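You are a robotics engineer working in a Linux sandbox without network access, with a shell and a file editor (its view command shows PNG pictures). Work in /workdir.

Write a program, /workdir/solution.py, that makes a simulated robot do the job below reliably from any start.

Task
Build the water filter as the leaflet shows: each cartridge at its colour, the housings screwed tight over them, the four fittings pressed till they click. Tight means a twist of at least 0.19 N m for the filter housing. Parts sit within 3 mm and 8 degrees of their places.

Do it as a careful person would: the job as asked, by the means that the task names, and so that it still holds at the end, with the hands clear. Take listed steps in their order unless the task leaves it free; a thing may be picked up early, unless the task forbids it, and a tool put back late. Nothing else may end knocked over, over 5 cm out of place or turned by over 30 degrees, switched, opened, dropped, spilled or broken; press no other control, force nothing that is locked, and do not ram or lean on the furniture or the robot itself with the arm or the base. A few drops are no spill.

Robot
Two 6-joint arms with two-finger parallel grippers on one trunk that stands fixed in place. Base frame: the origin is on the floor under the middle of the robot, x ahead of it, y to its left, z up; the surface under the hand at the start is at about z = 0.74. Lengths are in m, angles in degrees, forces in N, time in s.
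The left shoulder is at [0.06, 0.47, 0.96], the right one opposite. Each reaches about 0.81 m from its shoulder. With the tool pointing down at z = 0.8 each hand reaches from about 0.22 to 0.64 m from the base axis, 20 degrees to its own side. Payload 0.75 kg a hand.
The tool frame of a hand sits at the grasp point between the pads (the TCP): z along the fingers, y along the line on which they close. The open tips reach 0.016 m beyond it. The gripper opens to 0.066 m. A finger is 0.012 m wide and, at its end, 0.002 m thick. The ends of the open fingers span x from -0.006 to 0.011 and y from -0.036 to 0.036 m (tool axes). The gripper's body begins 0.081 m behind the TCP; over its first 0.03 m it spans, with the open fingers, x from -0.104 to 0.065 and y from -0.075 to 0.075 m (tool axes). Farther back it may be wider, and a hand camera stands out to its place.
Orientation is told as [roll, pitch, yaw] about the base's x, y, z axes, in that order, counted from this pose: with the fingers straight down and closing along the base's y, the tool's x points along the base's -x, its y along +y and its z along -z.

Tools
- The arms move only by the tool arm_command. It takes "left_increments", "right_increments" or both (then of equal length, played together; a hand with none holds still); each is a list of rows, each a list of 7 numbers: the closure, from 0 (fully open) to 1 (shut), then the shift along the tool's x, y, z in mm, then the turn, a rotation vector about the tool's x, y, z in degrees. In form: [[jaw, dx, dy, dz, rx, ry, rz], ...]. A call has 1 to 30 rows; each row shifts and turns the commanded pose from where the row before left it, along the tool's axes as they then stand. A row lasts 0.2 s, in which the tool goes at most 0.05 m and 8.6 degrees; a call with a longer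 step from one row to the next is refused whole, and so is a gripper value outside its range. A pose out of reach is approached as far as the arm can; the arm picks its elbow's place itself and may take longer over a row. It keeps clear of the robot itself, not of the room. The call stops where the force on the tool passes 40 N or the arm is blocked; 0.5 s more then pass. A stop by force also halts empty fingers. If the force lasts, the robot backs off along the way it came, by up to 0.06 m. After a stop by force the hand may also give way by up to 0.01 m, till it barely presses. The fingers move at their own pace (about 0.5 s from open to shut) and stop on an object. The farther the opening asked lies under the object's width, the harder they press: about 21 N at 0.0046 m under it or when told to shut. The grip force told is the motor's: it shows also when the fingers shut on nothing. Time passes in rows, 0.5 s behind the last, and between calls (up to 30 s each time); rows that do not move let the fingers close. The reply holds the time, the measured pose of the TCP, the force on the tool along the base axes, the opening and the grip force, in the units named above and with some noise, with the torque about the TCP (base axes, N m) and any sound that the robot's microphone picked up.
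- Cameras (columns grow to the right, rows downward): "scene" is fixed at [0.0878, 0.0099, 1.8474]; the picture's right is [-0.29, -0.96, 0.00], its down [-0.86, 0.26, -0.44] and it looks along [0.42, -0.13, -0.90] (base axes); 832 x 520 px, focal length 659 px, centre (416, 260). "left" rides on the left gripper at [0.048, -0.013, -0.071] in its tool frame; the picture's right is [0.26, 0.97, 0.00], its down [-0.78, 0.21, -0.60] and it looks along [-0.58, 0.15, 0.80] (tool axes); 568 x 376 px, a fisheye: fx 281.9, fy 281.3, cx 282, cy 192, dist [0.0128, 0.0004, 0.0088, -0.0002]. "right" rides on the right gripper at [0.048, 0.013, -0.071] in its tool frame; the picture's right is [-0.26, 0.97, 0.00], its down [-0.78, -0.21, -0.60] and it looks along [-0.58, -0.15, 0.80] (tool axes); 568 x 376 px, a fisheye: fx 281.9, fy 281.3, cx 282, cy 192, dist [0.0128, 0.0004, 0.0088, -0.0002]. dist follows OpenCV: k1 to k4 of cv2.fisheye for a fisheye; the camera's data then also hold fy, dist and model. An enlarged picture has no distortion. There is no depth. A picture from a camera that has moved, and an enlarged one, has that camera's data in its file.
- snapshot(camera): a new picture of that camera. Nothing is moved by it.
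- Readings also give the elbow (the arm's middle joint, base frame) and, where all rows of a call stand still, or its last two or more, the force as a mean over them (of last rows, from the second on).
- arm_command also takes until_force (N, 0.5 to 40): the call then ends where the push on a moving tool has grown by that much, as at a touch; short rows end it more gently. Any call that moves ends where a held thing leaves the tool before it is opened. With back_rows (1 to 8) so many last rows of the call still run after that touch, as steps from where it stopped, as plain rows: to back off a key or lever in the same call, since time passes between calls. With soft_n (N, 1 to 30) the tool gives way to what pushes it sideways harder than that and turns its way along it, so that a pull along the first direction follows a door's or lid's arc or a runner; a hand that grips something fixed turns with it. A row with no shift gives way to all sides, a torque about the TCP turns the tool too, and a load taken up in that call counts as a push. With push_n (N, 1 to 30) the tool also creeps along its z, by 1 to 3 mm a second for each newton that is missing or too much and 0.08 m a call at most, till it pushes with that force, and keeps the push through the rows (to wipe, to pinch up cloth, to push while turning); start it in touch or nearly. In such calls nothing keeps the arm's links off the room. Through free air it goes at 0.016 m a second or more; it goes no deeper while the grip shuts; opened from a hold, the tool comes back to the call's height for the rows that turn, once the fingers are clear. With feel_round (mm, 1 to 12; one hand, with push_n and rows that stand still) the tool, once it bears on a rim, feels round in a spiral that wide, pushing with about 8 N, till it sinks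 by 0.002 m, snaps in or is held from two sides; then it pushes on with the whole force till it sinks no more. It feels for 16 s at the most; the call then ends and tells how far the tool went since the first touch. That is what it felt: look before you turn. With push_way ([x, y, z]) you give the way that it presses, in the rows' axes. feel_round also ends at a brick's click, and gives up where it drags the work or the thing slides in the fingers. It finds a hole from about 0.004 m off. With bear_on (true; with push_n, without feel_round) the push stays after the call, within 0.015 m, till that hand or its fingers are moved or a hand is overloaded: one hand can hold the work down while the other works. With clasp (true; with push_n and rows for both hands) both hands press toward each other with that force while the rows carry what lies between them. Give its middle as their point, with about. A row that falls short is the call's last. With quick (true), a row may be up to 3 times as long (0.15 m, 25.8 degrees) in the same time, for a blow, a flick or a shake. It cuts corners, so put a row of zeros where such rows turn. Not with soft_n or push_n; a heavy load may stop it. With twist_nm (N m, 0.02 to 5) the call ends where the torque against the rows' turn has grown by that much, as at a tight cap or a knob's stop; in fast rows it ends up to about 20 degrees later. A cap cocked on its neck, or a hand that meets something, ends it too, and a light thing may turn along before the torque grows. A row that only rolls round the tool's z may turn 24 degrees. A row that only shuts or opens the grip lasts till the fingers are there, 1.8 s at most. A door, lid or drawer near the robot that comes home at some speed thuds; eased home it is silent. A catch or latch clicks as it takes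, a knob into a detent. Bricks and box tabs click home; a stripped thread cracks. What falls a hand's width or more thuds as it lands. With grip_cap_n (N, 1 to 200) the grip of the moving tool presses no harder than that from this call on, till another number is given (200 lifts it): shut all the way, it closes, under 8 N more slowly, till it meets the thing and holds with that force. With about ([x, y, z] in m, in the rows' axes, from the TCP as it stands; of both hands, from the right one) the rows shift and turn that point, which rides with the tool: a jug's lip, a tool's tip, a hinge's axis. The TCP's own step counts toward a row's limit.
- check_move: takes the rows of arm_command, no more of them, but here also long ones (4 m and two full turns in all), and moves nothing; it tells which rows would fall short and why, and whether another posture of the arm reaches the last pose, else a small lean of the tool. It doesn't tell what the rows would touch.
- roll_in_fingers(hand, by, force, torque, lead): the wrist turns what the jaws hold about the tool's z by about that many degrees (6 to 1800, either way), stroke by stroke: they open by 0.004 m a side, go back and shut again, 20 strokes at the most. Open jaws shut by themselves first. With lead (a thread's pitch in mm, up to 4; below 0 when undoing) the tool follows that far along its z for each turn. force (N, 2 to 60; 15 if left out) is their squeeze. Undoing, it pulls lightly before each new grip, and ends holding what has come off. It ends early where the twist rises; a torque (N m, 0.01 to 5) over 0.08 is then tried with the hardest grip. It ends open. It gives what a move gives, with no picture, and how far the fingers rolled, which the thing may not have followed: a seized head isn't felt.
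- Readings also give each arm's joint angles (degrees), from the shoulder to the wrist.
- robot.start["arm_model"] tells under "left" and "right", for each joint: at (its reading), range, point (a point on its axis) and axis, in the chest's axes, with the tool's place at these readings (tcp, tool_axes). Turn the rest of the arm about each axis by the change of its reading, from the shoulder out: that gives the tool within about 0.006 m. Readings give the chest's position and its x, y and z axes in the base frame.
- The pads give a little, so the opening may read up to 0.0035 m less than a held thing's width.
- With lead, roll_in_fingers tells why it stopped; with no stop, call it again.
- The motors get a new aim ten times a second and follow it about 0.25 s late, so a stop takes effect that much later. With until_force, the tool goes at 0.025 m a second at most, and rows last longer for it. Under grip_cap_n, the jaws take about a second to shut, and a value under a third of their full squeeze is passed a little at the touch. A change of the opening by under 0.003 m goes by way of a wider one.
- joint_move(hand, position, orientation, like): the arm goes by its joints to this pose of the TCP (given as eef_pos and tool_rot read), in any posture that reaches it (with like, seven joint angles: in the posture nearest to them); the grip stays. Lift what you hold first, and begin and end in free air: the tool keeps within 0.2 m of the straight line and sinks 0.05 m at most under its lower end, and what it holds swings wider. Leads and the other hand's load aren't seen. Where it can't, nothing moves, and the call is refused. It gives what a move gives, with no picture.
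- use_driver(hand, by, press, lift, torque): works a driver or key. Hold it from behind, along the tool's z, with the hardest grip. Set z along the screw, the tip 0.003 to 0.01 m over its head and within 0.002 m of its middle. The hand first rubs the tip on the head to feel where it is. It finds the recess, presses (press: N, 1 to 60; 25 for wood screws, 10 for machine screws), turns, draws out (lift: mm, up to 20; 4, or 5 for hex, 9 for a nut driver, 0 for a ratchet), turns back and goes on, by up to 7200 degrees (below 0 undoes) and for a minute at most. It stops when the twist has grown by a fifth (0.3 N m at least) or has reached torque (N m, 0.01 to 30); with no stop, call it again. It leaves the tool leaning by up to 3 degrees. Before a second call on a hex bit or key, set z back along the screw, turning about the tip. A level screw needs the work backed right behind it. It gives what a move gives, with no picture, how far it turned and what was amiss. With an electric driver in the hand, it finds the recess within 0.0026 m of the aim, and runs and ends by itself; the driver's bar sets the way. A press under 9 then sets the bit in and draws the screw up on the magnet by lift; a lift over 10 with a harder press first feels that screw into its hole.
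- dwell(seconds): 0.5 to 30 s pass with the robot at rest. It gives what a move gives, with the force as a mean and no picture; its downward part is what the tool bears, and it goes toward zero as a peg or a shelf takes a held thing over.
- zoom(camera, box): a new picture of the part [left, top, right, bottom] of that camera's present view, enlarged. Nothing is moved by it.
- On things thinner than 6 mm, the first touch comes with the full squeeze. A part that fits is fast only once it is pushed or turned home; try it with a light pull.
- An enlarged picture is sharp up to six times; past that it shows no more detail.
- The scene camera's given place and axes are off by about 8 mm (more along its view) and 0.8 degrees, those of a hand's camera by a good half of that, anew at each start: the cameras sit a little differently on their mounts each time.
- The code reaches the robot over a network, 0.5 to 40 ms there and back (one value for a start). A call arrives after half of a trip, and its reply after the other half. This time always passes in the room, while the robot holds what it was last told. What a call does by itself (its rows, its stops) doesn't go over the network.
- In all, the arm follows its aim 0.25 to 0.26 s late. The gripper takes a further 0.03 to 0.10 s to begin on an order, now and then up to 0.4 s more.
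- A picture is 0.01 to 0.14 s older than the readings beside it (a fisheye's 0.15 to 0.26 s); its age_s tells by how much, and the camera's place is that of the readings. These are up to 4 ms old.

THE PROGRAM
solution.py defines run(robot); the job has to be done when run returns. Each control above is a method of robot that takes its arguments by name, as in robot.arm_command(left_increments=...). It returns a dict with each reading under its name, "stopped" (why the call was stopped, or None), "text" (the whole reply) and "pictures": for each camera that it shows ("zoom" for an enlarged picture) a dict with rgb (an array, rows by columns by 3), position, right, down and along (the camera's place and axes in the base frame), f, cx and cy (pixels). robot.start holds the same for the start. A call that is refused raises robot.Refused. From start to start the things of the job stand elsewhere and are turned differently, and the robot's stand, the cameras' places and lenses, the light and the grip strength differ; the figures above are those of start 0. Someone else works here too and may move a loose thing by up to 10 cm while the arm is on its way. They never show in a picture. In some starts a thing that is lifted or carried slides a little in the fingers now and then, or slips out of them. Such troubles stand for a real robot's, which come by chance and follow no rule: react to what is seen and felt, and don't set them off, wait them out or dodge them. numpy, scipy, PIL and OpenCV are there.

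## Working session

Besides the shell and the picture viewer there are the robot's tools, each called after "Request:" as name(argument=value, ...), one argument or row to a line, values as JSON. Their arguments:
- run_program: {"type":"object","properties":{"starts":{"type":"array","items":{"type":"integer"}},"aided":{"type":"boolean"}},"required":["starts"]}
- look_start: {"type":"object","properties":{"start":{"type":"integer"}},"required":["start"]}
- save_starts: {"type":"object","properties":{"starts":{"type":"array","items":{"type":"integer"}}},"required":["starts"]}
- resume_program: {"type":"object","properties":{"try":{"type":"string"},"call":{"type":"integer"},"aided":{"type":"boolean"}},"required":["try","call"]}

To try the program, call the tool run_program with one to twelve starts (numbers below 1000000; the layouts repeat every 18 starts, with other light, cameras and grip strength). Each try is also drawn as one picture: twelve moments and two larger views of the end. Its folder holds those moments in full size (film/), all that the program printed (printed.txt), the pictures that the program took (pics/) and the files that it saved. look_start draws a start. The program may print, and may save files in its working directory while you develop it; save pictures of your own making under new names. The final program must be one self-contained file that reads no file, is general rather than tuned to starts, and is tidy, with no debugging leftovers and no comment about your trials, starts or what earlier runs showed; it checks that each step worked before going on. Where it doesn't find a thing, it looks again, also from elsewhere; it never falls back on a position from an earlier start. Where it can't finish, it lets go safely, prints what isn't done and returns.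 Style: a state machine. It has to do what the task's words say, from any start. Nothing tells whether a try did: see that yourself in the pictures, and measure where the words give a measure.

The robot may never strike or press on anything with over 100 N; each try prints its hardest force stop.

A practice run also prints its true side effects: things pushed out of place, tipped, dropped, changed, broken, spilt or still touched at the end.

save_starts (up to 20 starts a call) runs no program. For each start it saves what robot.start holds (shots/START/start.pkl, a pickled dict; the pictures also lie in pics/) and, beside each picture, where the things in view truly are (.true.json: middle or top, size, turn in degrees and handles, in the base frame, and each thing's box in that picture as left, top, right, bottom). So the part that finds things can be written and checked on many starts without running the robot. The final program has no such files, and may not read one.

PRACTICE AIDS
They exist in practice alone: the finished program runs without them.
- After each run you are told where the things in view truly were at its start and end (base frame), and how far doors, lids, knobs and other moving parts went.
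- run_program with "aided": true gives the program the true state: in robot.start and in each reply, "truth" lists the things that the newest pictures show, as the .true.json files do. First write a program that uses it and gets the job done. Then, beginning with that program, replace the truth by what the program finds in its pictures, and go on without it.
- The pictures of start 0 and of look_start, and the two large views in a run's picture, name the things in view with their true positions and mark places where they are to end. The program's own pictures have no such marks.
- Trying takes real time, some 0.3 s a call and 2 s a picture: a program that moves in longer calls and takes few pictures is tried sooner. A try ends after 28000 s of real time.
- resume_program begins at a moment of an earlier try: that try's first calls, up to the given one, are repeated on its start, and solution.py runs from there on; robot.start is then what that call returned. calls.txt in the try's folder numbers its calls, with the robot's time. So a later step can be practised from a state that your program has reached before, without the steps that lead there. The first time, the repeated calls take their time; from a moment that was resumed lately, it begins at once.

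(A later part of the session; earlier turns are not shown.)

```bash
cd /workdir && cat src/g_world.py
```

```text
# ------------------------------------------------------------------------------------- world

STANDING, UPSIDE_DOWN = np.eye(3), rot_x(np.pi)
LYING, LYING_OVER = rot_x(np.pi / 2), rot_x(-np.pi / 2)
UNSEEN = Shape().box((200, -800, 740), (950, 500, 880))       # where things may stand


@dataclass(eq=False)
class Kind:
    name: str
    shape: Shape
    middle: tuple               # a point near its centre, in millimetres
    rests: tuple                # the ways in which it can rest on a level surface, and their odds
    round: bool = True
    colour: tuple = None        # the usual colour as View.colours gives it, and the tolerance
    probes: tuple = ()          # heights on its axis where it shows this colour
    roughness: float = 0.15     # how far its edges may lie from the model's, in millimetres
    support: float = 0.5        # how much of its outline a picture must bear out


def cartridge_kind(name, colour, tolerance):
    return Kind(name, cartridge_shape(), (0, 0, 45.6), ((STANDING, 0), (LYING, -0.08)),
                colour=(colour, tolerance), probes=(15, 35, 55))


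FINGERS = Kind("fingers", finger_bodies(0), (0, 0, 0), ())
BASE = Kind("filter base", base_shape(), (0, 0, 0), ((STANDING, 0),), False)
BOARD = Kind("board", board_shape(), (0, 0, 0), ((STANDING, 0),), False, roughness=0.5, support=0.45)
LEAFLET = Kind("leaflet", leaflet_shape(), (0, 70, 132), ((STANDING, 0),), False, roughness=3.0, support=0.35)
SEDIMENT = cartridge_kind("sediment cartridge", (-0.3, 0.07, -0.2), (0.5, 0.09, 0.16))
CARBON = cartridge_kind("carbon cartridge", (-1.55, 0, 0), (0.85, 0.18, 0.25))
FINE = cartridge_kind("fine cartridge", (-1.0, -0.4, 0.5), (0.8, 0.25, 0.25))
HOUSING = Kind("housing", housing_shape(), (0, 0, 55.5), ((STANDING, 0), (LYING, -0.03), (UPSIDE_DOWN, -0.2)),
               colour=((-0.75, -0.17, 0.07), (0.5, 0.15, 0.17)), probes=(45, 60, 75, 90), support=0.45)
STOPPER = Kind("vent stopper", stopper_shape(), (0, 0, 19), ((STANDING, 0), (LYING, -0.08), (UPSIDE_DOWN, -0.15)),
               colour=((-1.0, 0.85, -0.1), (0.9, 0.35, 0.4)), probes=(18, 22, 26), roughness=0.3, support=0.55)
KNOB = Kind("tap knob", knob_shape(), (0, 0, 9.5), ((STANDING, 0), (LYING, -0.2)),
            colour=((-1.4, 0, 0), (0.85, 0.18, 0.25)), probes=(5, 10, 15), roughness=0.3, support=0.6)
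ELBOW = Kind("inlet elbow", elbow_shape(), (4, 0, 24), ((LYING, 0), (LYING_OVER, 0), (UPSIDE_DOWN, -0.25)), False,
             colour=((-0.8, 0.01, 0), (0.7, 0.13, 0.2)), probes=(16, 24, 32), roughness=0.3, support=0.6)
SPOUT = Kind("spout", spout_shape(), (15, 0, 55), ((rot_x(1.67), 0), (rot_x(-1.67), 0)), False,
             roughness=0.5, support=0.5)


class Thing(Body):
    """A thing in the room.  Its parent is the arm that holds it or the base that it sits in."""

    def __init__(self, belief, kind, parent=None):
        super().__init__(belief, np.eye(4), spread(0), parent, np.array(kind.middle) * MM)
        self.kind, self.shape, self.known = kind, kind.shape, False
        self.radius = norm(self.shape.points - self.pivot).max()

    @property
    def points(self):
        return apply(self.pose, self.shape.points)

    def distance(self, points):
        return self.shape.distance(apply(inverse(self.pose), points))


@dataclass
class Lead:
    """A place where a picture may show a thing."""
    view: View
    rest: np.ndarray        # the pose in which the thing would rest there
    doubt: np.ndarray
    match: Match
    odds: float

    @property
    def merit(self):
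        return self.match.merit + self.odds


class World:
    """What is known of the room, and how pictures add to it."""

    AREA = np.array([(0.2, -0.75), (0.95, 0.45)])

    def __init__(self, robot):
        self.robot, self.belief = robot, Belief()
        self.arms = [Arm(robot, self.belief, side) for side in ("right", "left")]
        self.lens = robot.start["pictures"]["scene"]
        self.camera = Camera(self.belief, camera_pose(self.lens), spread(8 * MM, 12 * MM, 0.8 * DEG))
        kinds = BOARD, BASE, LEAFLET, FINE, CARBON, SEDIMENT, HOUSING, HOUSING, HOUSING, STOPPER, KNOB, ELBOW, SPOUT
        self.things = [Thing(self.belief, kind) for kind in kinds]
        self.board, self.base, self.leaflet, *self.parts = self.things
        self.fingers = {arm: Thing(self.belief, FINGERS, arm) for arm in self.arms}
        self.clothes = Shape()
        self.rigid = []         # parts that are fast on the base and help to find it

    def known(self, *left_out):
        return [thing for thing in self.things if thing.known and thing not in left_out]

    def level(self, points):
        """The height of the table, the board, its blocks or the base under each point."""
        height = np.full(points.shape[:-1], TABLE)
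        for thing, top in ((self.board, TABLE + BOARD_THICKNESS), (self.base, TABLE + BOARD_THICKNESS + BASE_HEIGHT)):
            local = apply(inverse(thing.pose), points)
            for corners in thing.shape.points[:8 * len(thing.shape.hulls) * thing.known].reshape(-1, 8, 3):
                low, high = corners.min(0), corners.max(0)
                height[np.all((local[..., :2] > low[:2]) & (local[..., :2] < high[:2]), -1)] = top + high[2]
        return height

    def ground(self, thing):
        """Takes in that a loose part rests on what is under it."""
        points = thing.points
        levels = self.level(points[:, None] + circle(UP, 4)[0] * 4 * MM)
        surely, perhaps = points[:, 2] - levels.min(1), points[:, 2] - levels.max(1)
        gaps = surely if surely.min() < 0 else perhaps
        if surely.min() < 0 or 0 < perhaps.min() < 8 * MM:
            self.belief.observe(thing.jacobian(points[gaps.argmin()])[2], -gaps.min(), 0.7 * MM)

    # -- pictures of the scene camera

    def scene_pixels(self, points):
        local = apply(inverse(self.camera.pose), points)
        return local[:, :2] / local[:, 2:] * self.lens["f"] + (self.lens["cx"], self.lens["cy"])

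    def scene_zoom(self, corner, size):
        return self.robot.zoom(camera="scene", box=[*corner.tolist(), *(corner + size).tolist()])["pictures"]["zoom"]

    def close_up(self, points):
        """An enlarged picture from the scene camera that takes in these points."""
        whole, pixels = np.array(self.lens["rgb"].shape[1::-1]), self.scene_pixels(points)
        size = whole * np.clip(np.max((np.ptp(pixels, axis=0) + 12) / whole), 1 / 6, 1)
        corner = np.clip((pixels.min(0) + pixels.max(0) - size) / 2, 0, whole - size)
        return View(self.scene_zoom(corner, size), self.camera)

    def overview(self):
        """The scene camera's whole view, pieced together at twice its size."""
        half = np.array(self.lens["rgb"].shape[1::-1]) / 2
        tiles = [[self.scene_zoom(half * (column, row), half) for column in (0, 1)] for row in (0, 1)]
        rgb = np.vstack([np.hstack([tile["rgb"] for tile in row]) for row in tiles])
        return View({**tiles[0][0], "rgb": rgb}, self.camera)

    # -- measuring

    def members(self, thing):
        return [(thing.shape, np.eye(4))] + [(other.shape, other.local) for other in self.rigid if other.parent is thing]

    def fitter(self, view, thing):
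        view.pose = view.camera.pose
        hiders = [(other.shape, other.pose, 1 * MM) for other in self.known(thing, self.board)
                  if other.parent is not thing or thing.known and other not in self.rigid]
        for arm in self.arms:
            if arm.camera is view.camera:
                hiders.append((finger_bodies(arm.gap), arm.pose, 1 * MM))
            elif view.camera is self.camera:
                hiders.append((arm.shape(), np.eye(4), 0))
        return Fitter(view, self.members(thing), thing.pivot, hiders, thing.kind.roughness * MM)

    def measure(self, view, thing, effort=1.0, start=None, fitter=None):
        """Fits the thing near where it is believed to be.  None: too little of it is in view."""
        fitter = fitter or self.fitter(view, thing)
        pivot = thing.middle
        jacobian = thing.jacobian(pivot) - view.camera.jacobian(pivot)
        prior = jacobian @ self.belief.covariance @ jacobian.T + spread(0.15 * MM, tilt=0.05 * DEG) ** 2
        doubt = np.linalg.cholesky(prior)
        if len(fitter.outline(thing.pose)[0]) < 20:
            return None
        match = fitter.fit(thing.pose, doubt, effort) if start is None else fitter.refine(start, thing.pose, doubt, (3, 2))
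        if match.support < thing.kind.support or match.strain > 6.5:
            return False
        self.belief.update(jacobian, prior, twist_between(thing.pose, match.pose, pivot), match.information)
        return True

    def track(self, view, thing, doubts):
        """Measures the thing, allowing for ever greater movement until it is found."""
        fitter, kept = self.fitter(view, thing), self.belief.covariance.copy()
        for number, doubt in enumerate(doubts):
            thing.loosen(doubt)
            seen = self.measure(view, thing, 1 + number, fitter=fitter)
            if seen:
                if thing in self.parts and thing.parent is None:
                    self.ground(thing)
                return True
            self.belief.covariance = kept.copy()
            if seen is None:
                return None
        return False

    def is_there(self, view, thing):
        """Whether the picture bears out the thing's place.  None: too little of it is in view."""
        fitter = self.fitter(view, thing)
        whole = len(Fitter(view, fitter.members, thing.pivot).outline(thing.pose, border=None)[0])
        match = fitter.refine(thing.pose, thing.pose, spread(2 * MM, tilt=0.002 / thing.radius), (5, 3, 2))
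        return None if match.count < max(0.6 * whole, 12) else match.support > 0.8 * thing.kind.support

    def refresh(self):
        """Forgets the places of things that the scene camera no longer shows there."""
        loose = [thing for thing in self.known(self.board, self.leaflet) if thing.parent is None]
        view = self.close_up(np.vstack([thing.points for thing in loose]))
        for thing in loose:
            if self.is_there(view, thing) is False and self.is_there(self.close_up(thing.points), thing) is False:
                thing.known = False

    def take_white(self, view):
        """Notes how this camera shows the white top of the base."""
        top = apply(self.base.pose, np.array([(x, -16, 0) for x in range(-120, 121, 10)]) * MM)
        pixels = view.project(top)
        x, y = pixels[view.contains(pixels)].astype(int).T
        if len(x) > 5:
            view.camera.white = np.percentile(view.rgb[y, x], 75, axis=0)

    # -- finding

    def has_colour(self, view, kind, points):
        mean, tolerance = kind.colour
        return np.all(np.abs(view.colours(view.project(points)) - mean) < tolerance, -1)

    def places(self, view, thing, rest, step, near):
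        """Where the thing's middle might be if it rests in this way."""
        kind = thing.kind
        low, high = self.AREA if near is None else (near[:2] - 0.13, near[:2] + 0.13)
        x, y = np.meshgrid(*(np.arange(a, b, step) for a, b in zip(low, high + (0.12 * (kind is LEAFLET), 0))))
        places = np.column_stack([x.ravel(), y.ravel(), 0 * x.ravel()])
        ground = {BASE: TABLE + BOARD_THICKNESS + BASE_HEIGHT - 26.5 * MM, BOARD: TABLE, LEAFLET: TABLE}
        foot = 0.45 * np.ptp(thing.shape.points[:, 1]) * np.vstack([np.eye(2, 3), -np.eye(2, 3)])
        level = ground[kind] if kind in ground else np.sort(self.level(places[:, None] + foot), 1)[:, 1:3].mean(1)
        places[:, 2] = level - ((thing.shape.points - thing.pivot) @ rest[2]).min()
        places = places[view.contains(view.project(places)) & ((places - view.eye) @ view.pose[:3, 2] > 0.05)]
        if kind.colour:
            places = places[self.has_colour(view, kind, places)]
        if thing in self.parts and len(places):
            places = places[view.is_busy(places, min(thing.radius, 0.035)) & (self.clothes.distance(places) > -0.02)]
            for other in self.known(thing, self.board):
                if other.kind is not HOUSING:
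                    back = inverse(other.pose)
                    places = places[~other.shape.hides(apply(back, view.eye), apply(back, places), -2 * MM)]
        return places

    def sweep(self, view, thing, rest, places, step):
        """Rough poses at which the thing's outline lies on edges of the picture, best first."""
        fitter, found = Fitter(view, self.members(thing), thing.pivot), []
        if thing.kind.round and abs(rest[2, 2]) > 0.99:
            mains, turns = [0.0], [0.0]
        else:
            mains = [-np.pi / 2] if thing.kind in (BOARD, LEAFLET) else np.arange(6) * np.pi / 3
            count = int(np.ceil(np.pi / 3 * thing.radius / (1.5 * step)))
            turns = (np.arange(count) - (count - 1) / 2) * np.pi / 3 / count
        size = np.median(norm(places - view.eye)) * (0.2 if thing in self.parts else 0.13)
        cells = np.floor((places - places.min(0))[:, :2] / size) @ (1, 1000)
        for cell in np.unique(cells):
            group = places[cells == cell]
            centre = group[norm(group - group.mean(0)).argmin()]
            for main in mains:
                found += fitter.slide(frame(rot_z(main) @ rest, centre) @ shift(-thing.pivot), group, turns, step)
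        return sorted(found, key=lambda entry: -entry[0])

    def rest_doubt(self, thing, pose, across, yaw):
        """The doubt about a thing that rests on something, given that about its place and turn."""
        if thing not in self.parts:
            return spread(across, *{BASE: (2 * MM, 0.7 * DEG), BOARD: (0.5 * MM, 0.1 * DEG), LEAFLET: (6 * MM, DEG)}[thing.kind], yaw)
        uneven = np.ptp(self.level(apply(pose, thing.pivot + 1.15 * (thing.shape.points - thing.pivot)))) > 0
        if abs(pose[2, 2]) < 0.99 or not thing.kind.round:
            return spread(across, (5 if uneven else 1.5) * MM, (10 if uneven else 6) * DEG, yaw)
        return spread(across, (5 if uneven else 1) * MM, (8 if uneven and thing.kind is KNOB else 0.7) * DEG, DEG)

    def try_out(self, view, thing, rough, step, count, odds):
        """Fits the thing at the best few of the rough poses."""
        fitter, tried, leads = self.fitter(view, thing), [], []
        for score, pose in rough[:120]:
            fresh = all(np.any(np.array(gap_between(pose, other)) > (2 * step, 0.5)) for other in tried)
            if len(tried) < count and score > 0.55 * rough[0][0] and fresh and self.has_room(thing, pose):
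                tried.append(pose)
                doubt = self.rest_doubt(thing, pose, step, step / thing.radius)
                doubt += spread(0) if thing in self.parts else spread(0, 10 * MM, 0.7 * DEG, 0)
                match = fitter.fit(pose, doubt, 0.15, 1)
                hidden = 1 - match.count / max(len(Fitter(view, fitter.members, thing.pivot).outline(match.pose, border=None)[0]), 1)
                if match.count >= 12 and self.looks_like(view, thing.kind, match.pose):
                    leads.append(Lead(view, pose, doubt, match, odds - hidden ** 2 * (thing in self.parts)))
        return leads

    def look_closer(self, thing, lead, pictures):
        points = apply(lead.match.pose, thing.shape.points)
        shown = [view for view in pictures if view.contains(view.project(points), 20).all()]
        pictures += [] if shown else [self.close_up(points)]
        view = shown[0] if shown else pictures[-1]
        match = self.fitter(view, thing).refine(lead.match.pose, lead.rest, lead.doubt, (8, 5, 3, 2))
        return Lead(view, lead.rest, lead.doubt, match, lead.odds)

    def propped(self, thing, lead):
        """Leads for a small part that leans on something, near another lead."""
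        step, rough = 2 * MM, []
        grid = np.array([(x, y, 0) for x in range(-5, 6) for y in range(-5, 6)]) * step
        for tilt in np.arange(25, 130, 22) * DEG:
            for spin in [0.0] if thing.kind.round else np.arange(12) * np.pi / 6:
                rest = rot_x(tilt) @ rot_z(spin)
                middle = apply(lead.match.pose, thing.pivot)
                height = self.level(middle[None])[0] - ((thing.shape.points - thing.pivot) @ rest[2]).min()
                rough += self.sweep(lead.view, thing, rest, lead.view.on_level(lead.view.project(middle), height) + grid, step)[:3]
        return self.try_out(lead.view, thing, sorted(rough, key=lambda entry: -entry[0]), step, 5, -0.05)

    def find(self, view, thing, near=None):
        """Looks for the thing all over the picture, or near a place."""
        thing.known, kind, leads = False, thing.kind, []
        step = 0.004 + 0.03 * thing.radius
        for number, (rest, odds) in enumerate(kind.rests):
            if (kind, number) not in view.sweeps:
                places = self.places(view, thing, rest, step, near)
                view.sweeps[kind, number] = self.sweep(view, thing, rest, places, step) if len(places) else []
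            leads += self.try_out(view, thing, view.sweeps[kind, number], step, 3 if odds else 5, odds)
        leads.sort(key=lambda lead: -lead.merit)
        leads = [lead for lead in leads[:4] if lead.merit > max(0.6 * kind.support, 0.75 * leads[0].merit)]
        if view.camera is self.camera and thing in self.parts:
            pictures = []
            leads = sorted((self.look_closer(thing, lead, pictures) for lead in leads), key=lambda lead: -lead.merit)
        if leads and thing.radius < 0.03 and leads[0].merit < 0.76:
            leads += self.propped(thing, leads[0])
        best = max(leads, key=lambda lead: lead.merit, default=None)
        if best and best.merit > kind.support - 0.05:
            thing.put(best.rest, self.rest_doubt(thing, best.rest, 0.05, 0.2))
            thing.known = bool(self.measure(best.view, thing, start=best.match.pose))
            if thing.known and thing in self.parts:
                self.ground(thing)
        return thing.known

    def has_room(self, thing, pose):
        core = apply(pose, thing.pivot + 0.6 * (thing.shape.points[::5] - thing.pivot))
        return thing not in self.parts or all(other.distance(core).min() > 0 for other in self.known(thing, self.board, self.leaflet))

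    def looks_like(self, view, kind, pose):
        return not kind.colour or self.has_colour(view, kind, apply(pose, np.outer(kind.probes, UP) * MM)).mean() > 0.5

    def find_clothes(self, view):
        """Takes large patches of strong colour on the table for heaps of cloth."""
        cell = 0.005
        x, y = np.meshgrid(np.arange(0.1, 1.0, cell), np.arange(-0.95, 0.65, cell))
        ground = np.dstack([x, y, 0 * x + TABLE + 0.03])
        pixels = view.project(ground)
        strong = (norm(view.colours(pixels)[..., 1:]) > 0.55) & view.contains(pixels)
        strong = cv2.morphologyEx(np.uint8(strong), cv2.MORPH_CLOSE, np.ones((3, 3)))
        strong = cv2.morphologyEx(strong, cv2.MORPH_OPEN, cv2.getStructuringElement(cv2.MORPH_ELLIPSE, (13, 13)))
        count, labels = cv2.connectedComponents(cv2.erode(strong, np.ones((5, 5))))
        self.clothes = Shape()
        for label in range(1, count):
            patch = ground[labels == label][:, :2]
            rim = patch[(patch @ circle(UP, 10)[0][:, :2].T).argmax(0)]
            crown = (rim + patch.mean(0)) / 2
            corners = [(*xy, z) for ring, z in ((rim, TABLE), (rim, TABLE + 0.03), (crown, TABLE + 0.085)) for xy in ring]
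            self.clothes.hull(np.array(corners) / MM)

    def survey(self):
        """Looks with the scene camera for everything whose place isn't known."""
        view = self.overview()
        for thing in self.things:
            if not thing.known and self.find(view, thing) and thing is self.base:
                self.take_white(view)
                self.find_clothes(view)
```

```bash
cd /workdir && cat src/h_plan.py
```

```text
# ------------------------------------------------------------------------------------ grasps

PINCH = np.array([3.5, 0, 13]) * MM         # the point between the fingertips that takes a part
HOVER = 0.045
AZIMUTHS = np.arange(24) * 15 * DEG
LEANS = np.array([0, *(side * lean for lean in (12, 24, 34, 43, 51, 58, 65, 77, 90, 103, 115, 124, 133, 142) for side in (1, -1))]) * DEG


@dataclass
class Grip:
    """Where the fingers pinch a part, in millimetres; with no closing line, anyhow across its axis."""
    centre: tuple
    width: float
    cost: float = 0.0
    closing: tuple = None


@dataclass
class Seat:
    """Where a part goes on the base, and how far it travels into that place; in millimetres."""
    place: tuple
    height: float
    depth: float
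    turn: float = 0.0

    @property
    def pose(self):
        return frame(rot_z(self.turn), np.array([*self.place, self.height]) * MM)


CARTRIDGE_GRIPS = [Grip((0, 0, 72), 38.8), Grip((0, 0, 50), 38.8, 0.4)]
GRIPS = {SEDIMENT: CARTRIDGE_GRIPS, CARBON: CARTRIDGE_GRIPS, FINE: CARTRIDGE_GRIPS,
         HOUSING: [Grip((0, 0, 88), 54), Grip((0, 0, 62), 54, 0.3), Grip((0, 0, 36), 54, 0.9)],
         STOPPER: [Grip((0, 0, 22.5), 16.4)],
         KNOB: [Grip((0, 0, 12), 26.3), Grip((0, 0, 9.5), 19, 1.0, (0, 0, 1))],
         ELBOW: [Grip((0, 0, 30), 18), Grip((8, 0, 30), 34, 0.1, (1, 0, 0)), Grip((0, 0, 19.5), 38.9, 0.6, (0, 0, 1))],
         SPOUT: [Grip((0, 0, 23), 24.9), Grip((0, 0, 48), 9, 1.0), Grip((0, 0, 70), 9, 1.4),
                 Grip((7.6, 0, 98.2), 9, 1.6, (-1, 0, 1)), Grip((26, 0, 105.8), 9, 1.8, (0, 0, 1))]}
CARTRIDGE_SEATS = {kind: Seat(place, 9.7, 16) for kind, place in zip((SEDIMENT, CARBON, FINE), BOSSES)}
HOUSING_SEATS = [Seat(place, 7, 94) for place in BOSSES]
FITTING_SEATS = {STOPPER: Seat(VENT, -12.4, 12.4), KNOB: Seat(TAP, 0.5, 13.5),
                 ELBOW: Seat(INLET, -13, 13, np.pi), SPOUT: Seat(OUTLET, -12.4, 12.4, -np.pi / 2)}


def leaned(azimuth, lean):
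    """Tool axes with the fingers leaning from straight down toward this azimuth."""
    return rot_z(azimuth) @ rot_y(-lean) @ TOOL_DOWN


def opening_for(width):
    return min(width + 0.014, OPEN)


def place_points(poses, points):
    return points @ np.swapaxes(poses[..., :3, :3], -1, -2) + poses[..., None, :3, 3]


class Grasps:
    """The ways to hold one kind of part, as tool poses in the part's frame.

    Grasps of one family hold the part alike: on a round part they differ only in azimuth.
    """

    def __init__(self, kind):
        rows = []
        for number, grip in enumerate(GRIPS[kind]):
            centres, radii, room = gripper_balls(grip.width * MM + 1 * MM)
            if grip.closing is None:
                turns = [(k, leaned(azimuth, lean)) for k, lean in enumerate(LEANS) for azimuth in AZIMUTHS]
            else:
                turns = [(side, turn_onto(np.eye(3)[1], way * np.array(grip.closing)) @ leaned(0, lean))
                         for side, way in enumerate((1, -1)) for lean in np.arange(45) * 8 * DEG]
            for k, axes in turns:
                pose = frame(axes, np.array(grip.centre) * MM - axes @ PINCH)
                if np.all(kind.shape.distance(apply(pose, centres)) > radii + (room - 2 * MM) * (room > 4.5 * MM) - 0.3 * MM):
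                    rows.append((pose, grip.width * MM, number * len(LEANS) + k if kind.round else len(rows), grip.cost))
        self.kind = kind
        self.poses, self.widths, self.families, self.costs = (np.array(column) for column in zip(*rows))
        self.ways_in = {}

    def way_in(self, up):
        """Which grasps the open fingers reach from above, when this direction of the part is up."""
        key = tuple(np.round(up, 2))
        if key not in self.ways_in:
            free = (self.poses[:, :3, 2] @ up < -0.33) & (np.abs(self.poses[:, :3, 1] @ up) < 0.4)
            for width in np.unique(self.widths):
                centres, radii, _ = gripper_balls(opening_for(width))
                for lift in (0, 0.012, 0.026, HOVER):
                    some = free & (self.widths == width)
                    points = place_points(self.poses[some], centres) + up * lift
                    free[some] = np.all(self.kind.shape.distance(points) > radii + 1.5 * MM, 1)
            self.ways_in[key] = free
        return self.ways_in[key]

    def by_family(self, costs):
        least = np.full((*costs.shape[:-1], self.families.max() + 1), np.inf)
        np.minimum.at(least.T, self.families, costs.T)
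        return least


# ---------------------------------------------------------------------------------- planning

@dataclass
class Stop:
    """A place to put a part."""
    support: Thing          # what the part is put on or in; None for the table or the board's top
    local: np.ndarray       # the part's pose there, in the frame of that support
    depth: float            # how far it travels into its place

    @property
    def pose(self):
        return self.local if self.support is None else self.support.pose @ self.local


@dataclass
class Leg:
    """One pick and place."""
    cost: float
    arm: Arm
    thing: Thing
    grasp: np.ndarray       # the tool's pose in the part's frame
    width: float
    stop: Stop


@dataclass
class Stroke:
    """An arc through which one hand can turn a housing."""
    arm: Arm
    lean: float
    first: float            # azimuths in the frame of the base; the hand turns from first down to last
    last: float


class Planner:
    def __init__(self, world):
        self.world = world
        self.grasps = {kind: Grasps(kind) for kind in GRIPS}

    # -- clearance

    def clearance(self, centres, radii, obstacles):
        """For each set of balls, the least gap to the table and to the obstacles, up to 3 cm."""
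        gaps = np.minimum(centres[..., 2] - TABLE - radii, 0.03)
        radii = np.broadcast_to(radii, gaps.shape)
        low = centres - (radii + 0.03)[..., None]
        high = centres + (radii + 0.03)[..., None]
        for shape, pose in obstacles:
            points = apply(pose, shape.points)
            near = low[..., 2] < points[:, 2].max(initial=0)
            near[near] = np.all((low[near] < points.max(0, initial=-9)) & (high[near] > points.min(0, initial=9)), -1)
            gaps[near] = np.minimum(gaps[near], shape.distance(apply(inverse(pose), centres[near])) - radii[near])
        return gaps.min(-1)

    def obstacles(self, *left_out):
        world = self.world
        things = [(thing.shape, thing.pose) for thing in world.known(*left_out)]
        return things + [(world.clothes if world.board.known else UNSEEN, np.eye(4))]

    def strain(self, arm, tools, lifts):
        """The cost of the arm's postures at these tool poses and straight above them."""
        costs = np.zeros(len(tools))
        for lift in lifts:
            live = np.isfinite(costs)
            angles = joint_angles(arm.shoulder, shift(UP * lift) @ tools[live]) - arm.errors[:6]
            margin = joint_margin(angles)
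            cost = np.maximum(1 - margin / (14 * DEG), 0) ** 2 + 0.1 * np.abs(angles[:, 3]) + 0.04 * np.abs(angles[:, 5])
            costs[live] = np.maximum(costs[live], np.where(margin > 0, cost, np.inf))
        return costs

    def tool_costs(self, arm, tools, width, obstacles, lift, lenient=False):
        """The cost of taking or leaving a part at each tool pose; infinite where it can't be done."""
        costs = self.strain(arm, tools, (lift, 0.0)) + 0.5 * (0.9 + tools[:, 2, 2]).clip(0)
        centres, radii, room = gripper_balls(opening_for(width))
        radii = radii + room - lenient * np.maximum(room / 2, 2 * MM)
        some = np.nonzero(np.isfinite(costs))[0]
        for chunk in np.array_split(some, len(some) // 4000 + 1):
            points = place_points(tools[chunk], centres)
            clear = self.clearance(points, radii, obstacles) > 0
            spare = self.clearance(points[clear, 12:], radii[12:], obstacles)
            costs[chunk[clear]] += 1.2 * np.maximum(1 - spare / 0.012, 0) ** 2
            costs[chunk[~clear]] = np.inf
        return costs

    def grasp_costs(self, arm, kind, poses, obstacles, lift):
        """The cost of each grasp on a part at each of the poses."""
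        grasps = self.grasps[kind]
        costs = np.full((len(poses), len(grasps.poses)), np.inf)
        open_ways = np.array([grasps.way_in(pose[2, :3]) for pose in poses])
        for width in np.unique(grasps.widths):
            at, which = np.nonzero(open_ways & (grasps.widths == width))
            costs[at, which] = self.tool_costs(arm, poses[at] @ grasps.poses[which], width, obstacles, lift)
        return costs + grasps.costs + 6 * (poses[:, 2, :3] @ grasps.poses[:, :3, 1].T) ** 2

    # -- pick and place

    def free_spots(self, thing):
        """A few level places with room to put the thing down."""
        world = self.world
        x, y = np.meshgrid(np.arange(-0.29, 0.3, 0.02), np.arange(-0.15, 0.27, 0.02))
        spots = apply(world.board.pose, np.column_stack([x.ravel(), y.ravel(), 0 * x.ravel()]))
        levels = world.level(spots[:, None] + circle(UP, 12)[0] * (thing.radius + 0.008))
        spots[:, 2] = levels[:, 0] + 0.01
        room = np.min([other.distance(spots) for other in world.known(thing, world.board)] + [world.clothes.distance(spots)], 0)
        reach = np.min([norm((spots - arm.shoulder)[:, :2]) for arm in world.arms], 0)
        worth = np.minimum(room - thing.radius, 0.06) - 0.3 * np.maximum(reach - 0.42, 0)
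        worth[(np.ptp(levels, axis=1) > 0) | (room < thing.radius + 0.012)] = -np.inf
        return Fitter.distinct(spots[np.argsort(-worth)[:np.isfinite(worth).sum()]], np.eye(3), 0.07, 9) - UP * 0.01

    def stopovers(self, thing, obstacles):
        """Places for putting the thing down to take it anew."""
        kind, board, spots, found = thing.kind, self.world.board, self.free_spots(thing), []
        for rest, odds in kind.rests:
            upright = rest[2, 2] > 0.99
            if odds > -0.1 and kind is not STOPPER:
                for spot in spots:
                    for yaw in [0.0] if upright else AZIMUTHS[::2]:
                        pose = frame(rot_z(yaw) @ rest, spot) @ shift(-thing.pivot)
                        found.append(Stop(None, shift(UP * (spot[2] - apply(pose, thing.shape.points)[:, 2].min())) @ pose, 0.0))
        if kind in (STOPPER, ELBOW, SPOUT):
            depth = FITTING_SEATS[kind].depth * MM
            for hole in np.array(HOLDERS) * MM:
                for yaw in [0.0] if kind.round else AZIMUTHS[::2]:
                    stop = Stop(board, frame(rot_z(yaw), hole - UP * depth), depth)
                    above = apply(stop.pose, thing.shape.points[thing.shape.points[:, 2] > depth + 2 * MM])
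                    if self.clearance(above, 0.0, [entry for entry in obstacles if entry[0] is not board.shape]) > 0.008:
                        found.append(stop)
        return found

    def next_leg(self, thing, seat, barred=()):
        """The first leg of the cheapest way to bring the thing to its seat, or None."""
        world, grasps, obstacles = self.world, self.grasps[thing.kind], self.obstacles(thing)
        stops = [Stop(world.base, seat.pose, seat.depth * MM)]

        def costs_at(places, lift):
            poses = np.array([place.pose for place in places])
            return np.array([self.grasp_costs(arm, thing.kind, poses, obstacles, lift) for arm in world.arms])

        starts = costs_at([thing], HOVER)[:, 0]
        for arm, axes in barred:
            alike = np.sum(grasps.poses[:, :3, :3] * (thing.pose[:3, :3].T @ axes), (1, 2)) > 2.85
            starts[world.arms.index(arm), alike] += 2.0
        ends = costs_at(stops, seat.depth * MM + 0.025)
        onward = grasps.by_family(ends)         # per arm, stop and family: the cost from there on
        totals = grasps.by_family(starts)[:, None] + onward
        extra = self.stopovers(thing, obstacles) if totals.min() > 2.5 and starts.min() < np.inf else []
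        if extra:
            stops += extra
            between = costs_at(extra, HOVER)
            ends, families = np.concatenate([ends, between], 1), grasps.by_family(between)
            penalty = np.array([2.0 + (stop.local[2, 2] < 0.99) * thing.kind.round for stop in extra])
            for _ in range(3):
                rest = (families + onward.min(1, keepdims=True)).min((0, 2)) + penalty
                onward = np.concatenate([onward[:, :1], families + rest[:, None]], 1)
            totals = grasps.by_family(starts)[:, None] + onward
        if not np.isfinite(totals.min()):
            return None
        arm, number, family = np.unravel_index(totals.argmin(), totals.shape)
        pick, put = (np.where(grasps.families == family, costs, np.inf).argmin() for costs in (starts[arm], ends[arm, number]))
        stop = stops[number]
        stop.local = stop.local @ grasps.poses[put] @ inverse(grasps.poses[pick])
        return Leg(totals.min(), world.arms[arm], thing, grasps.poses[pick], grasps.widths[pick], stop)

    def fit_stop(self, leg, stops):
        """The best of the stops for the part as it now sits in the hand, or None."""
        thing = leg.thing
        turns = [frame(rot_z(spin)) for spin in (wrap(np.arange(48) * 7.5 * DEG) if thing.kind.round else [0.0])]
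        stops = [Stop(stop.support, stop.local @ turn, stop.depth) for stop in stops for turn in turns]
        if not stops:
            return None
        tools = np.array([stop.pose for stop in stops]) @ inverse(thing.local)
        costs = self.tool_costs(leg.arm, tools, leg.width, self.obstacles(thing), max(stop.depth for stop in stops) + 0.015, True)
        costs += 0.3 * (np.arange(len(stops)) % len(turns) > 0)
        return stops[costs.argmin()] if np.isfinite(costs.min()) else None

    # -- screwing

    @staticmethod
    def screw_grasp(place, lean, azimuth):
        """The tool's pose on a housing, in the frame of the base."""
        axes = leaned(azimuth, lean)
        return frame(axes, np.array([*place, 93]) * MM - axes @ (PINCH * (lean != 0, 1, 1)))

    def best_stroke(self, base_pose, place, obstacles):
        """The widest arc, leaning the hand no more than pays."""
        centres, radii, room = gripper_balls(OPEN)
        step, best, merit = 5 * DEG, None, 0.0
        azimuths = np.arange(-72, 73) * step
        for lean in np.array([0, 14, 22, 30, 38, 46, 54, 62]) * DEG:
            tools = base_pose @ np.array([self.screw_grasp(place, lean, azimuth) for azimuth in azimuths[:72]])
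            clear = self.clearance(place_points(tools, centres), radii + room, obstacles) > 0
            for arm in self.world.arms:
                angles = joint_angles(arm.shoulder, tools) - arm.errors[:6]
                good = clear & (joint_margin(angles) > 3 * DEG) & np.isfinite(self.strain(arm, tools, (0.035,)))
                length = 0
                for k in range(len(azimuths)):
                    smooth = np.abs(angles[k % 72] - angles[(k - 1) % 72]).max() < 3 * step
                    length = (length + 1 if smooth else 1) if good[k % 72] else 0
                    if (length - 1) * step * (1 - 0.25 * lean) > merit:
                        best, merit = Stroke(arm, lean, azimuths[k], azimuths[k - length + 1]), (length - 1) * step * (1 - 0.25 * lean)
        return best

    # -- ways through the air

    def arm_clearance(self, arm, postures, obstacles):
        """The tool's places, and the least gap round the forearm, the hand and what it holds."""
        centres, radii, _ = gripper_balls(arm.gap)
        if arm.held is not None:
            centres = np.vstack([centres, apply(arm.held.local, arm.held.shape.points[::2])])
        links = [chain(arm.shoulder, angles) for angles in postures]
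        tools = np.array([tool for tool, _, _ in links])
        forearms = np.array([np.linspace(places[2], places[3], 6) for _, _, places in links])
        radii = np.concatenate([[0.045] * 6, radii, np.zeros(len(centres) - len(radii))])
        return tools[:, :3, 3], self.clearance(np.concatenate([forearms, place_points(tools, centres)], 1), radii, obstacles)

    def waypoints(self, arm, angles):
        """Postures above and behind this one."""
        tool = chain(arm.shoulder, angles)[0]
        back = -rot_z(angles[0])[:, 0]
        steps = [UP * rise + back * inward for rise, inward in ((0.04, 0), (0.09, 0), (0.16, 0), (0.04, 0.04), (0.09, 0.07), (0.17, 0.14))]
        postures = [joint_angles(arm.shoulder, shift(step) @ tool) for step in steps]
        postures.append(np.array([angles[0], -12 * DEG, 82 * DEG, 0, 85 * DEG, angles[5] / 2]))
        return [posture for posture in postures if joint_margin(posture) > 0]

    def route(self, arm, goal):
        """Postures that lead to the goal clear of everything, or None."""
        others = [(other.shape(), np.eye(4)) for other in self.world.arms if other is not arm]
        obstacles = self.obstacles(arm.held) + others
        nodes = np.array([arm.angles, goal, *self.waypoints(arm, arm.angles), *self.waypoints(arm, goal)])
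        ends, end_gaps = self.arm_clearance(arm, nodes[:2], obstacles)
        for margin, ramp in ((0.028, 0.3), (0.012, 0.1), (0.005, 0.0)):
            lengths = norm((nodes[:, None] - nodes) * (2, 2, 1.5, 1, 1, 0.7)) + 0.25
            checked = set()
            while True:
                total, before = dijkstra(lengths, indices=0, return_predecessors=True)
                if not np.isfinite(total[1]):
                    break
                path = [1]
                while path[0] != 0:
                    path.insert(0, before[path[0]])
                for a, b in zip(path, path[1:]):
                    if (a, b) not in checked:
                        postures = np.linspace(nodes[a], nodes[b], int(lengths[a, b] / 0.06) + 2)
                        places, gaps = self.arm_clearance(arm, postures, obstacles)
                        needed = (end_gaps + ramp * norm(places[:, None] - ends)).min(1).clip(max=margin) - 2 * MM
                        if np.any(gaps < needed):
                            lengths[a, b] = np.inf
                            break
                        checked.add((a, b))
                else:
                    return list(nodes[path[1:]])
        return None

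    def viewpoint(self, arm, target, distance, earlier=()):
        """A posture from which the hand camera sees the target, unlike the earlier ones; or None."""
        lens = arm.camera.local
        sight = unit(lens[:3, 2] - 0.35 * lens[:3, 1])      # past the fingertips
        axes = [leaned(azimuth, lean * DEG) for azimuth in AZIMUTHS[::2] for lean in (-35, -18, 0, 18, 35, 50, 65)]
        tools = np.array([frame(turn, target - turn @ (lens[:3, 3] + sight * distance * far)) for turn in axes for far in (1, 1.3, 1.7)])
        postures = joint_angles(arm.shoulder, tools)
        eyes = place_points(tools, lens[None, :3, 3])[:, 0]
        rays = unit(target - eyes)
        costs = 0.25 * norm(postures - arm.angles) + 2 * norm(eyes - target) / distance + 2.5 * rays[:, 2]
        for posture in earlier:
            costs += 3 * np.exp(-norm(postures - posture) ** 2 / 0.8)
        for thing in self.world.known(arm.held):
            if thing.distance(target[None])[0] > 2 * MM:
                back = inverse(thing.pose)
                costs += 3 * thing.shape.hides(apply(back, target), apply(back, eyes), 0.005)
        good = np.nonzero((joint_margin(postures) > 4 * DEG) & (rays[:, 2] < -0.35))[0]
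        obstacles = self.obstacles(arm.held)
        for k in good[np.argsort(costs[good])]:
            if self.arm_clearance(arm, postures[k:k + 1], obstacles)[1][0] > 0.028 and tools[k, 2, 3] > TABLE + 0.14:
                return postures[k]
        return None
```

```bash
cd /workdir && cat src/i_skills.py src/j_job.py
```

```text
# ------------------------------------------------------------------------------------ skills

IN_HAND = (spread(0.8 * MM, tilt=1.5 * DEG), spread(5 * MM, tilt=10 * DEG))
NUDGED = (spread(0.5 * MM, 0.1 * MM, 0.05 * DEG, 0.2 * DEG), spread(8 * MM, 1 * MM, 0.3 * DEG, 3 * DEG))
THREAD_PITCH = 2 * MM
THREAD_LENGTH = 1075 * DEG


class Setback(Exception):
    """Something did not work out; the job looks again and goes on from what it sees."""


def raised(pose, height):
    return shift(UP * height) @ pose


def cube(centre, half):
    return centre + np.vstack([np.eye(3), -np.eye(3)]) * half


class Skills:
    """What the arms can do."""

    def __init__(self, world, planner):
        self.world, self.planner = world, planner

    # -- getting about

    def go(self, arm, posture):
        """Takes the arm to a posture through free air."""
        path = self.planner.route(arm, posture)
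        if path is None:
            raise Setback("no free way for the arm")
        if not arm.follow(path, rest=1):
            raise Setback("the arm was stopped on its way")
        if np.abs(arm.angles - posture).max() > 8 * DEG:
            arm.command([], rest=5)
            if np.abs(arm.angles - posture).max() > 8 * DEG:
                arm.aim = arm.readings
                raise Setback("the arm did not arrive")

    def park(self, arm):
        """Takes the arm to its side, out of the scene camera's view."""
        posture = np.array([72 if arm.side == "left" else -72, -18, 102, 0, 96, 0]) * DEG
        if np.abs(arm.angles - posture).max() > 0.2:
            self.go(arm, posture)

    def call(self, arm):
        """Makes room for this arm; the first time, it learns where its fingers and camera truly are."""
        world = self.world
        for other in world.arms:
            if other is not arm:
                self.park(other)
        if arm.calibrated:
            return
        earlier = []
        for _ in range(3):
            posture = self.planner.viewpoint(arm, world.base.middle, 0.22, earlier)
            if posture is None:
                break
            earlier.append(posture)
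            self.go(arm, posture)
            self.see_fingers(arm)
            view = arm.look(world.base.points)
            if world.measure(view, world.base, 3) is False:
                self.find_base(view)
            world.take_white(view)
        arm.calibrated = True

    def see_fingers(self, arm):
        view = arm.look(apply(arm.pose, [(0, 0.05, -0.02), (0, -0.05, -0.02), (0, 0, 0.03)]))
        self.world.measure(view, self.world.fingers[arm], 3, fitter=Fitter(view, [(finger_edges(arm.gap), np.eye(4))], np.zeros(3)))

    def find_base(self, view):
        if self.world.track(view, self.world.base, NUDGED) is False:
            self.world.base.known = False
            raise Setback("the base is not where it was")

    def look_at(self, arm, thing, earlier=()):
        """Brings a hand camera to bear on a loose part and measures it."""
        posture = self.planner.viewpoint(arm, thing.middle, 0.13 + thing.radius, earlier)
        if posture is not None:
            self.go(arm, posture)
            self.see_loose(arm, thing)
        return posture

    def see_loose(self, arm, thing):
        world = self.world
        view = arm.look(cube(thing.middle, thing.radius + 0.02))
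        doubts = [world.rest_doubt(thing, thing.pose, across, across / thing.radius) for across in (0.7 * MM, 6 * MM)]
        if world.track(view, thing, [0.4 * doubts[0], doubts[1]]) is False:
            thing.known = False
            raise Setback(f"the {thing.kind.name} is not where it was")

    # -- picking

    def pick(self, leg):
        arm, thing, planner = leg.arm, leg.thing, self.planner
        self.call(arm)
        arm.jaw = 1 - opening_for(leg.width) / OPEN
        self.go(arm, arm.solve(raised(thing.pose @ leg.grasp, HOVER)))
        for height in (HOVER, 0.018):
            self.see_loose(arm, thing)
            tool = thing.pose @ leg.grasp
            if planner.tool_costs(arm, tool[None], leg.width, planner.obstacles(thing), HOVER, True)[0] == np.inf:
                raise Setback(f"the {thing.kind.name} needs another grasp")
            if height == HOVER:
                arm.settle(raised(tool, HOVER), 5 * MM, PINCH, 1)
                arm.line(raised(tool, 0.018), 0.012, rest=1)
        arm.settle(raised(tool, 0.018), 3 * MM, PINCH, 1)
        arm.line(tool, 0.006)
        arm.settle(tool, 1.5 * MM, PINCH, 2)
        if norm(apply(arm.pose, PINCH) - apply(tool, PINCH)) > 6 * MM:
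            self.let_go(arm, leg.width)
            raise Setback(f"the fingers did not get round the {thing.kind.name}")
        thing.pass_to(arm)
        arm.grip(0)
        if abs(arm.gap + 1.5 * MM - leg.width) > 4.5 * MM:
            thing.pass_to(None)
            self.let_go(arm, leg.width)
            raise Setback(f"the fingers missed the {thing.kind.name}")
        arm.held = thing
        self.centre_in_hand(leg)
        arm.line(raised(arm.pose, HOVER), 0.012, rest=1)
        self.see_held(arm, arm.look(thing.points))

    @staticmethod
    def centre_in_hand(leg):
        """Shutting the fingers has pushed the part into line with them."""
        thing, planned = leg.thing, inverse(leg.grasp)
        change = twist_between(thing.local, planned, PINCH) * (0, 1, 0, 0.7, 0, 0.7)
        thing.local = moved(thing.local, change, PINCH)
        thing.loosen(np.diag([0.7 * MM, 0.7 * MM, 0.7 * MM, 3 * DEG, 2.5 * DEG, 3 * DEG]))

    def see_held(self, arm, view):
        thing = arm.held
        if arm.gap < 4 * MM:
            arm.held, thing.known = None, False
            thing.pass_to(None)
            raise Setback(f"the {thing.kind.name} slipped out of the fingers")
        return self.world.track(view, thing, IN_HAND)

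    def let_go(self, arm, width, height=HOVER):
        arm.grip(opening_for(width))
        arm.held = None
        arm.line(raised(arm.pose, height), 0.012, rest=1)

    # -- putting

    def see_stop(self, arm, stop):
        """Measures what is held against what it is to go on or in."""
        view = arm.look(np.vstack([arm.held.points, cube(stop.pose[:3, 3], 0.06 if stop.support else 0.0)]))
        if stop.support is self.world.base:
            self.find_base(view)
        elif stop.support is not None:
            self.world.track(view, stop.support, NUDGED)
        self.see_held(arm, view)

    def bring(self, leg):
        """Brings the held part over its stop and lines it up there."""
        arm, thing = leg.arm, leg.thing
        for height in (0.022, 0.022, 0.005):
            stop = self.planner.fit_stop(leg, [leg.stop])
            if stop is None:
                raise Setback(f"the {thing.kind.name} can't be put there as it is held")
            leg.stop = stop
            tool = raised(stop.pose, stop.depth + height) @ inverse(thing.local)
            distance, angle = gap_between(arm.pose, tool)
            if distance > 0.035 or angle > 12 * DEG:
                self.go(arm, arm.solve(tool))
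            elif distance > 3 * MM or angle > 1.5 * DEG:
                arm.line(tool, 0.006, rest=1)
            else:
                continue
            self.see_stop(arm, stop)

    def height_over(self, thing, stop):
        return (inverse(stop.pose) @ thing.pose)[2, 3] if stop.support else thing.middle[2] - apply(stop.pose, thing.pivot)[2]

    def lower(self, leg, aside=(0, 0, 0)):
        """Lowers the part onto or into its stop; returns how far above its place it stays."""
        arm, thing, stop = leg.arm, leg.thing, leg.stop
        start = self.height_over(thing, stop)
        rest = shift(aside) @ stop.pose @ inverse(thing.local)
        arm.settle(raised(rest, start), 0.7 * MM, thing.local[:3, 3], 2)
        for height, step in ((stop.depth - 0.006, 0.003), (min(stop.depth - 0.006, 0.008), 0.01), (-0.004, 0.004)):
            if self.height_over(thing, stop) > height + 1 * MM:
                arm.line(raised(rest, height), step, free=False)
                if self.height_over(thing, stop) > max(height, 0) + 4.5 * MM:
                    break
        return self.height_over(thing, stop)

    def put(self, leg):
        """Sets the held part in its stop, and keeps hold of it."""
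        arm, thing = leg.arm, leg.thing
        for attempt in range(6):
            self.bring(leg)
            stop = leg.stop
            aside = 1.3 * MM * (attempt > 1) * rot_z(attempt * np.pi / 2) @ unit((thing.middle - arm.camera.pose[:3, 3]) * (1, 1, 0))
            if self.lower(leg, aside) < (6 * MM if stop.depth else 12 * MM):
                return
            arm.line(raised(arm.pose, stop.depth + 0.012 - self.height_over(thing, stop)), 0.006, rest=1)
            thing.loosen(spread(1 * MM, tilt=2 * DEG))
            self.see_stop(arm, stop)
        raise Setback(f"the {thing.kind.name} does not go in")

    def press(self, arm, thing):
        """Presses straight down till it clicks."""
        for force in (8, 14, 20, 27):
            if not arm.clicked:
                arm.push(-UP * force, thing.pose[:3, 3])
        arm.push(np.zeros(3), thing.pose[:3, 3], rows=2, rest=0)
        return arm.clicked

    def leave(self, leg):
        """Lets go of the part where it is, draws back and measures it."""
        arm, thing, world = leg.arm, leg.thing, self.world
        arm.push(np.zeros(3), thing.middle, rows=1, rest=0)
        thing.pass_to(world.base if leg.stop.support is world.base else None)
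        self.let_go(arm, leg.width)
        if thing.parent is None:
            thing.loosen(spread(1 * MM, tilt=3 * DEG))
            return self.see_loose(arm, thing)
        return self.see_seated(arm, thing)

    def see_seated(self, arm, thing):
        view = arm.look(np.vstack([thing.points, cube(thing.pose[:3, 3], 0.06)]))
        self.find_base(view)
        return self.world.track(view, thing, (spread(1 * MM, tilt=2 * DEG), spread(5 * MM, tilt=8 * DEG)))

    # -- screwing

    def screw(self, housing, place, stroke):
        """Turns the housing down its thread, stroke by stroke, till it is tight."""
        arm, base, turned = stroke.arm, self.world.base, 0.0
        azimuths = np.linspace(stroke.first, stroke.last, int((stroke.first - stroke.last) / (7 * DEG)) + 2)

        def posture(azimuth, height):
            return arm.solve(raised(base.pose @ self.planner.screw_grasp(place, stroke.lean, azimuth), height))

        self.call(arm)
        arm.jaw = 0.0
        self.go(arm, posture(stroke.first, 0.035))
        while turned < 2 * THREAD_LENGTH:
            self.find_base(arm.look(cube(housing.pose[:3, 3], 0.11)))
            arm.follow([posture(stroke.first, height) for height in (0.024, 0.012, 0.004, 0)], careful=True)
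            arm.grip(0)
            before = arm.pose
            drops = (azimuths - stroke.first) * THREAD_PITCH / (2 * np.pi)
            tight = not arm.follow([posture(*entry) for entry in zip(azimuths, drops)], free=False, twist_nm=0.2)
            angle = (heading(before[:3, 1]) - heading(arm.pose[:3, 1]) + 15 * DEG) % (2 * np.pi) - 15 * DEG
            turned += angle
            if tight:
                tight = self.tighten(arm, housing, turned)
            arm.grip(OPEN)
            if tight:
                arm.line(raised(arm.pose, 0.035), 0.012, rest=1)
                return
            back = np.linspace(stroke.first - angle, stroke.first, int(abs(angle) / (7 * DEG)) + 2)
            arm.follow([posture(back[0], height) for height in (0.012, 0.024)] + [posture(azimuth, 0.035) for azimuth in back], careful=True)
        raise Setback("a housing does not get tight")

    def tighten(self, arm, housing, turned):
        axis, start = housing.pose[:3, 3], arm.pose
        for k in range(1, 7):
            arm.follow([arm.solve(moved(start, np.array([0, 0, 0, 0, 0, -4 * k * DEG]), axis))], free=False, rest=1)
            torque = arm.reply[arm.side + "_wrist_torque"][2] + cross(arm.pose[:3, 3] - axis, arm.reply[arm.side + "_contact_force"])[2]
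            print(f"    turned {turned / DEG:.0f} +{4 * k} got {wrap(heading(start[:3, 1]) - heading(arm.pose[:3, 1])) / DEG:.1f} torque {torque:.2f}")
            if torque > 0.42:
                return True
        return False


# ----------------------------------------------------------------------------- state machine

@dataclass(eq=False)
class Step:
    """One thing to be done; steps of one stage may be taken in any order."""
    stage: int
    kind: Kind
    seat: Seat
    thing: Thing = None     # the part, once it sits in this place
    done: bool = False
    setbacks: int = 0


class Job:
    """Each state is a method that returns the next state, or None at the end."""

    MOST_SETBACKS = 8

    def __init__(self, robot):
        self.world = World(robot)
        self.planner = Planner(self.world)
        self.skills = Skills(self.world, self.planner)
        self.steps = [Step(0, kind, seat) for kind, seat in CARTRIDGE_SEATS.items()]
        self.steps += [Step(1, HOUSING, seat) for seat in HOUSING_SEATS]
        self.steps += [Step(2 + number, kind, seat) for number, (kind, seat) in enumerate(FITTING_SEATS.items())]
        self.step, self.leg, self.barred = self.steps[0], None, []

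    def run(self, state):
        while state is not None:
            try:
                state = state()
            except (Setback, self.world.robot.Refused) as trouble:
                print(f"Setback: {trouble}.")
                self.step.setbacks += 1
                state = self.choose if self.step.setbacks < self.MOST_SETBACKS else self.finish

    def look_round(self):
        """Clears the view and finds everything whose place isn't known."""
        for arm in self.world.arms:
            self.skills.park(arm)
        self.world.survey()
        if not (self.world.base.known and self.world.board.known):
            raise Setback("the base or its board is not to be seen")
        return self.choose

    def due(self):
        """The steps that may be taken now."""
        left = [step for step in self.steps if not step.done]
        begun = [step for step in left if step.thing is not None]
        return begun or [step for step in left if step.stage == left[0].stage]

    def choose(self):
        """Plans the next leg."""
        world, due = self.world, self.due()
        if not due:
            return self.finish
        if world.base.known:
            world.refresh()
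        if not world.base.known:
            return self.look_round
        if self.leg and self.leg.arm.held:
            return self.put
        self.step = due[0]
        if self.step.thing is not None:
            return self.screw
        if self.step.kind is HOUSING:
            due = [max(due, key=lambda step: min(norm(apply(world.base.pose, step.seat.pose[:3, 3]) - arm.shoulder) for arm in world.arms))]
        loose = [(step, thing) for step in due for thing in world.parts if thing.kind is step.kind and thing.parent is None]
        if not all(thing.known for _, thing in loose):
            self.step.setbacks += 1
            return self.look_round if self.step.setbacks < self.MOST_SETBACKS else self.finish
        legs = [(self.planner.next_leg(thing, step.seat, self.barred), step) for step, thing in loose]
        legs = [entry for entry in legs if entry[0] is not None]
        if not legs:
            thing = loose[0][1]
            self.skills.call(arm := min(world.arms, key=lambda arm: norm(thing.middle - arm.shoulder)))
            self.skills.look_at(arm, thing)
            raise Setback(f"no way to take the {thing.kind.name}")
        self.leg, self.step = min(legs, key=lambda entry: entry[0].cost)
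        return self.pick

    def pick(self):
        self.skills.pick(self.leg)
        return self.put

    def put(self):
        leg, step = self.leg, self.step
        leg.arm.clicked = False
        self.skills.put(leg)
        if leg.stop.support is not self.world.base:
            self.skills.leave(leg)
            return self.choose
        if step.kind in FITTING_SEATS:
            self.skills.press(leg.arm, leg.thing)
        self.skills.leave(leg)
        step.thing = leg.thing
        if step.kind is HOUSING:
            return self.screw
        step.done = True
        return self.choose

    def screw(self):
        world, step = self.world, self.step
        inside = [other.thing for other in self.steps if other.seat.place == step.seat.place]
        stroke = self.planner.best_stroke(world.base.pose, step.seat.place, self.planner.obstacles(*inside))
        if stroke is None:
            raise Setback("no room to turn the housing")
        self.skills.screw(step.thing, step.seat.place, stroke)
        self.skills.see_seated(stroke.arm, step.thing)
        step.done = True
        return self.choose

    def finish(self):
        for arm in self.world.arms:
            self.skills.park(arm)
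        for step in self.steps:
            if not step.done:
                print(f"Not done: the {step.kind.name}.")


def run(robot):
    job = Job(robot)
    job.run(job.look_round)
```

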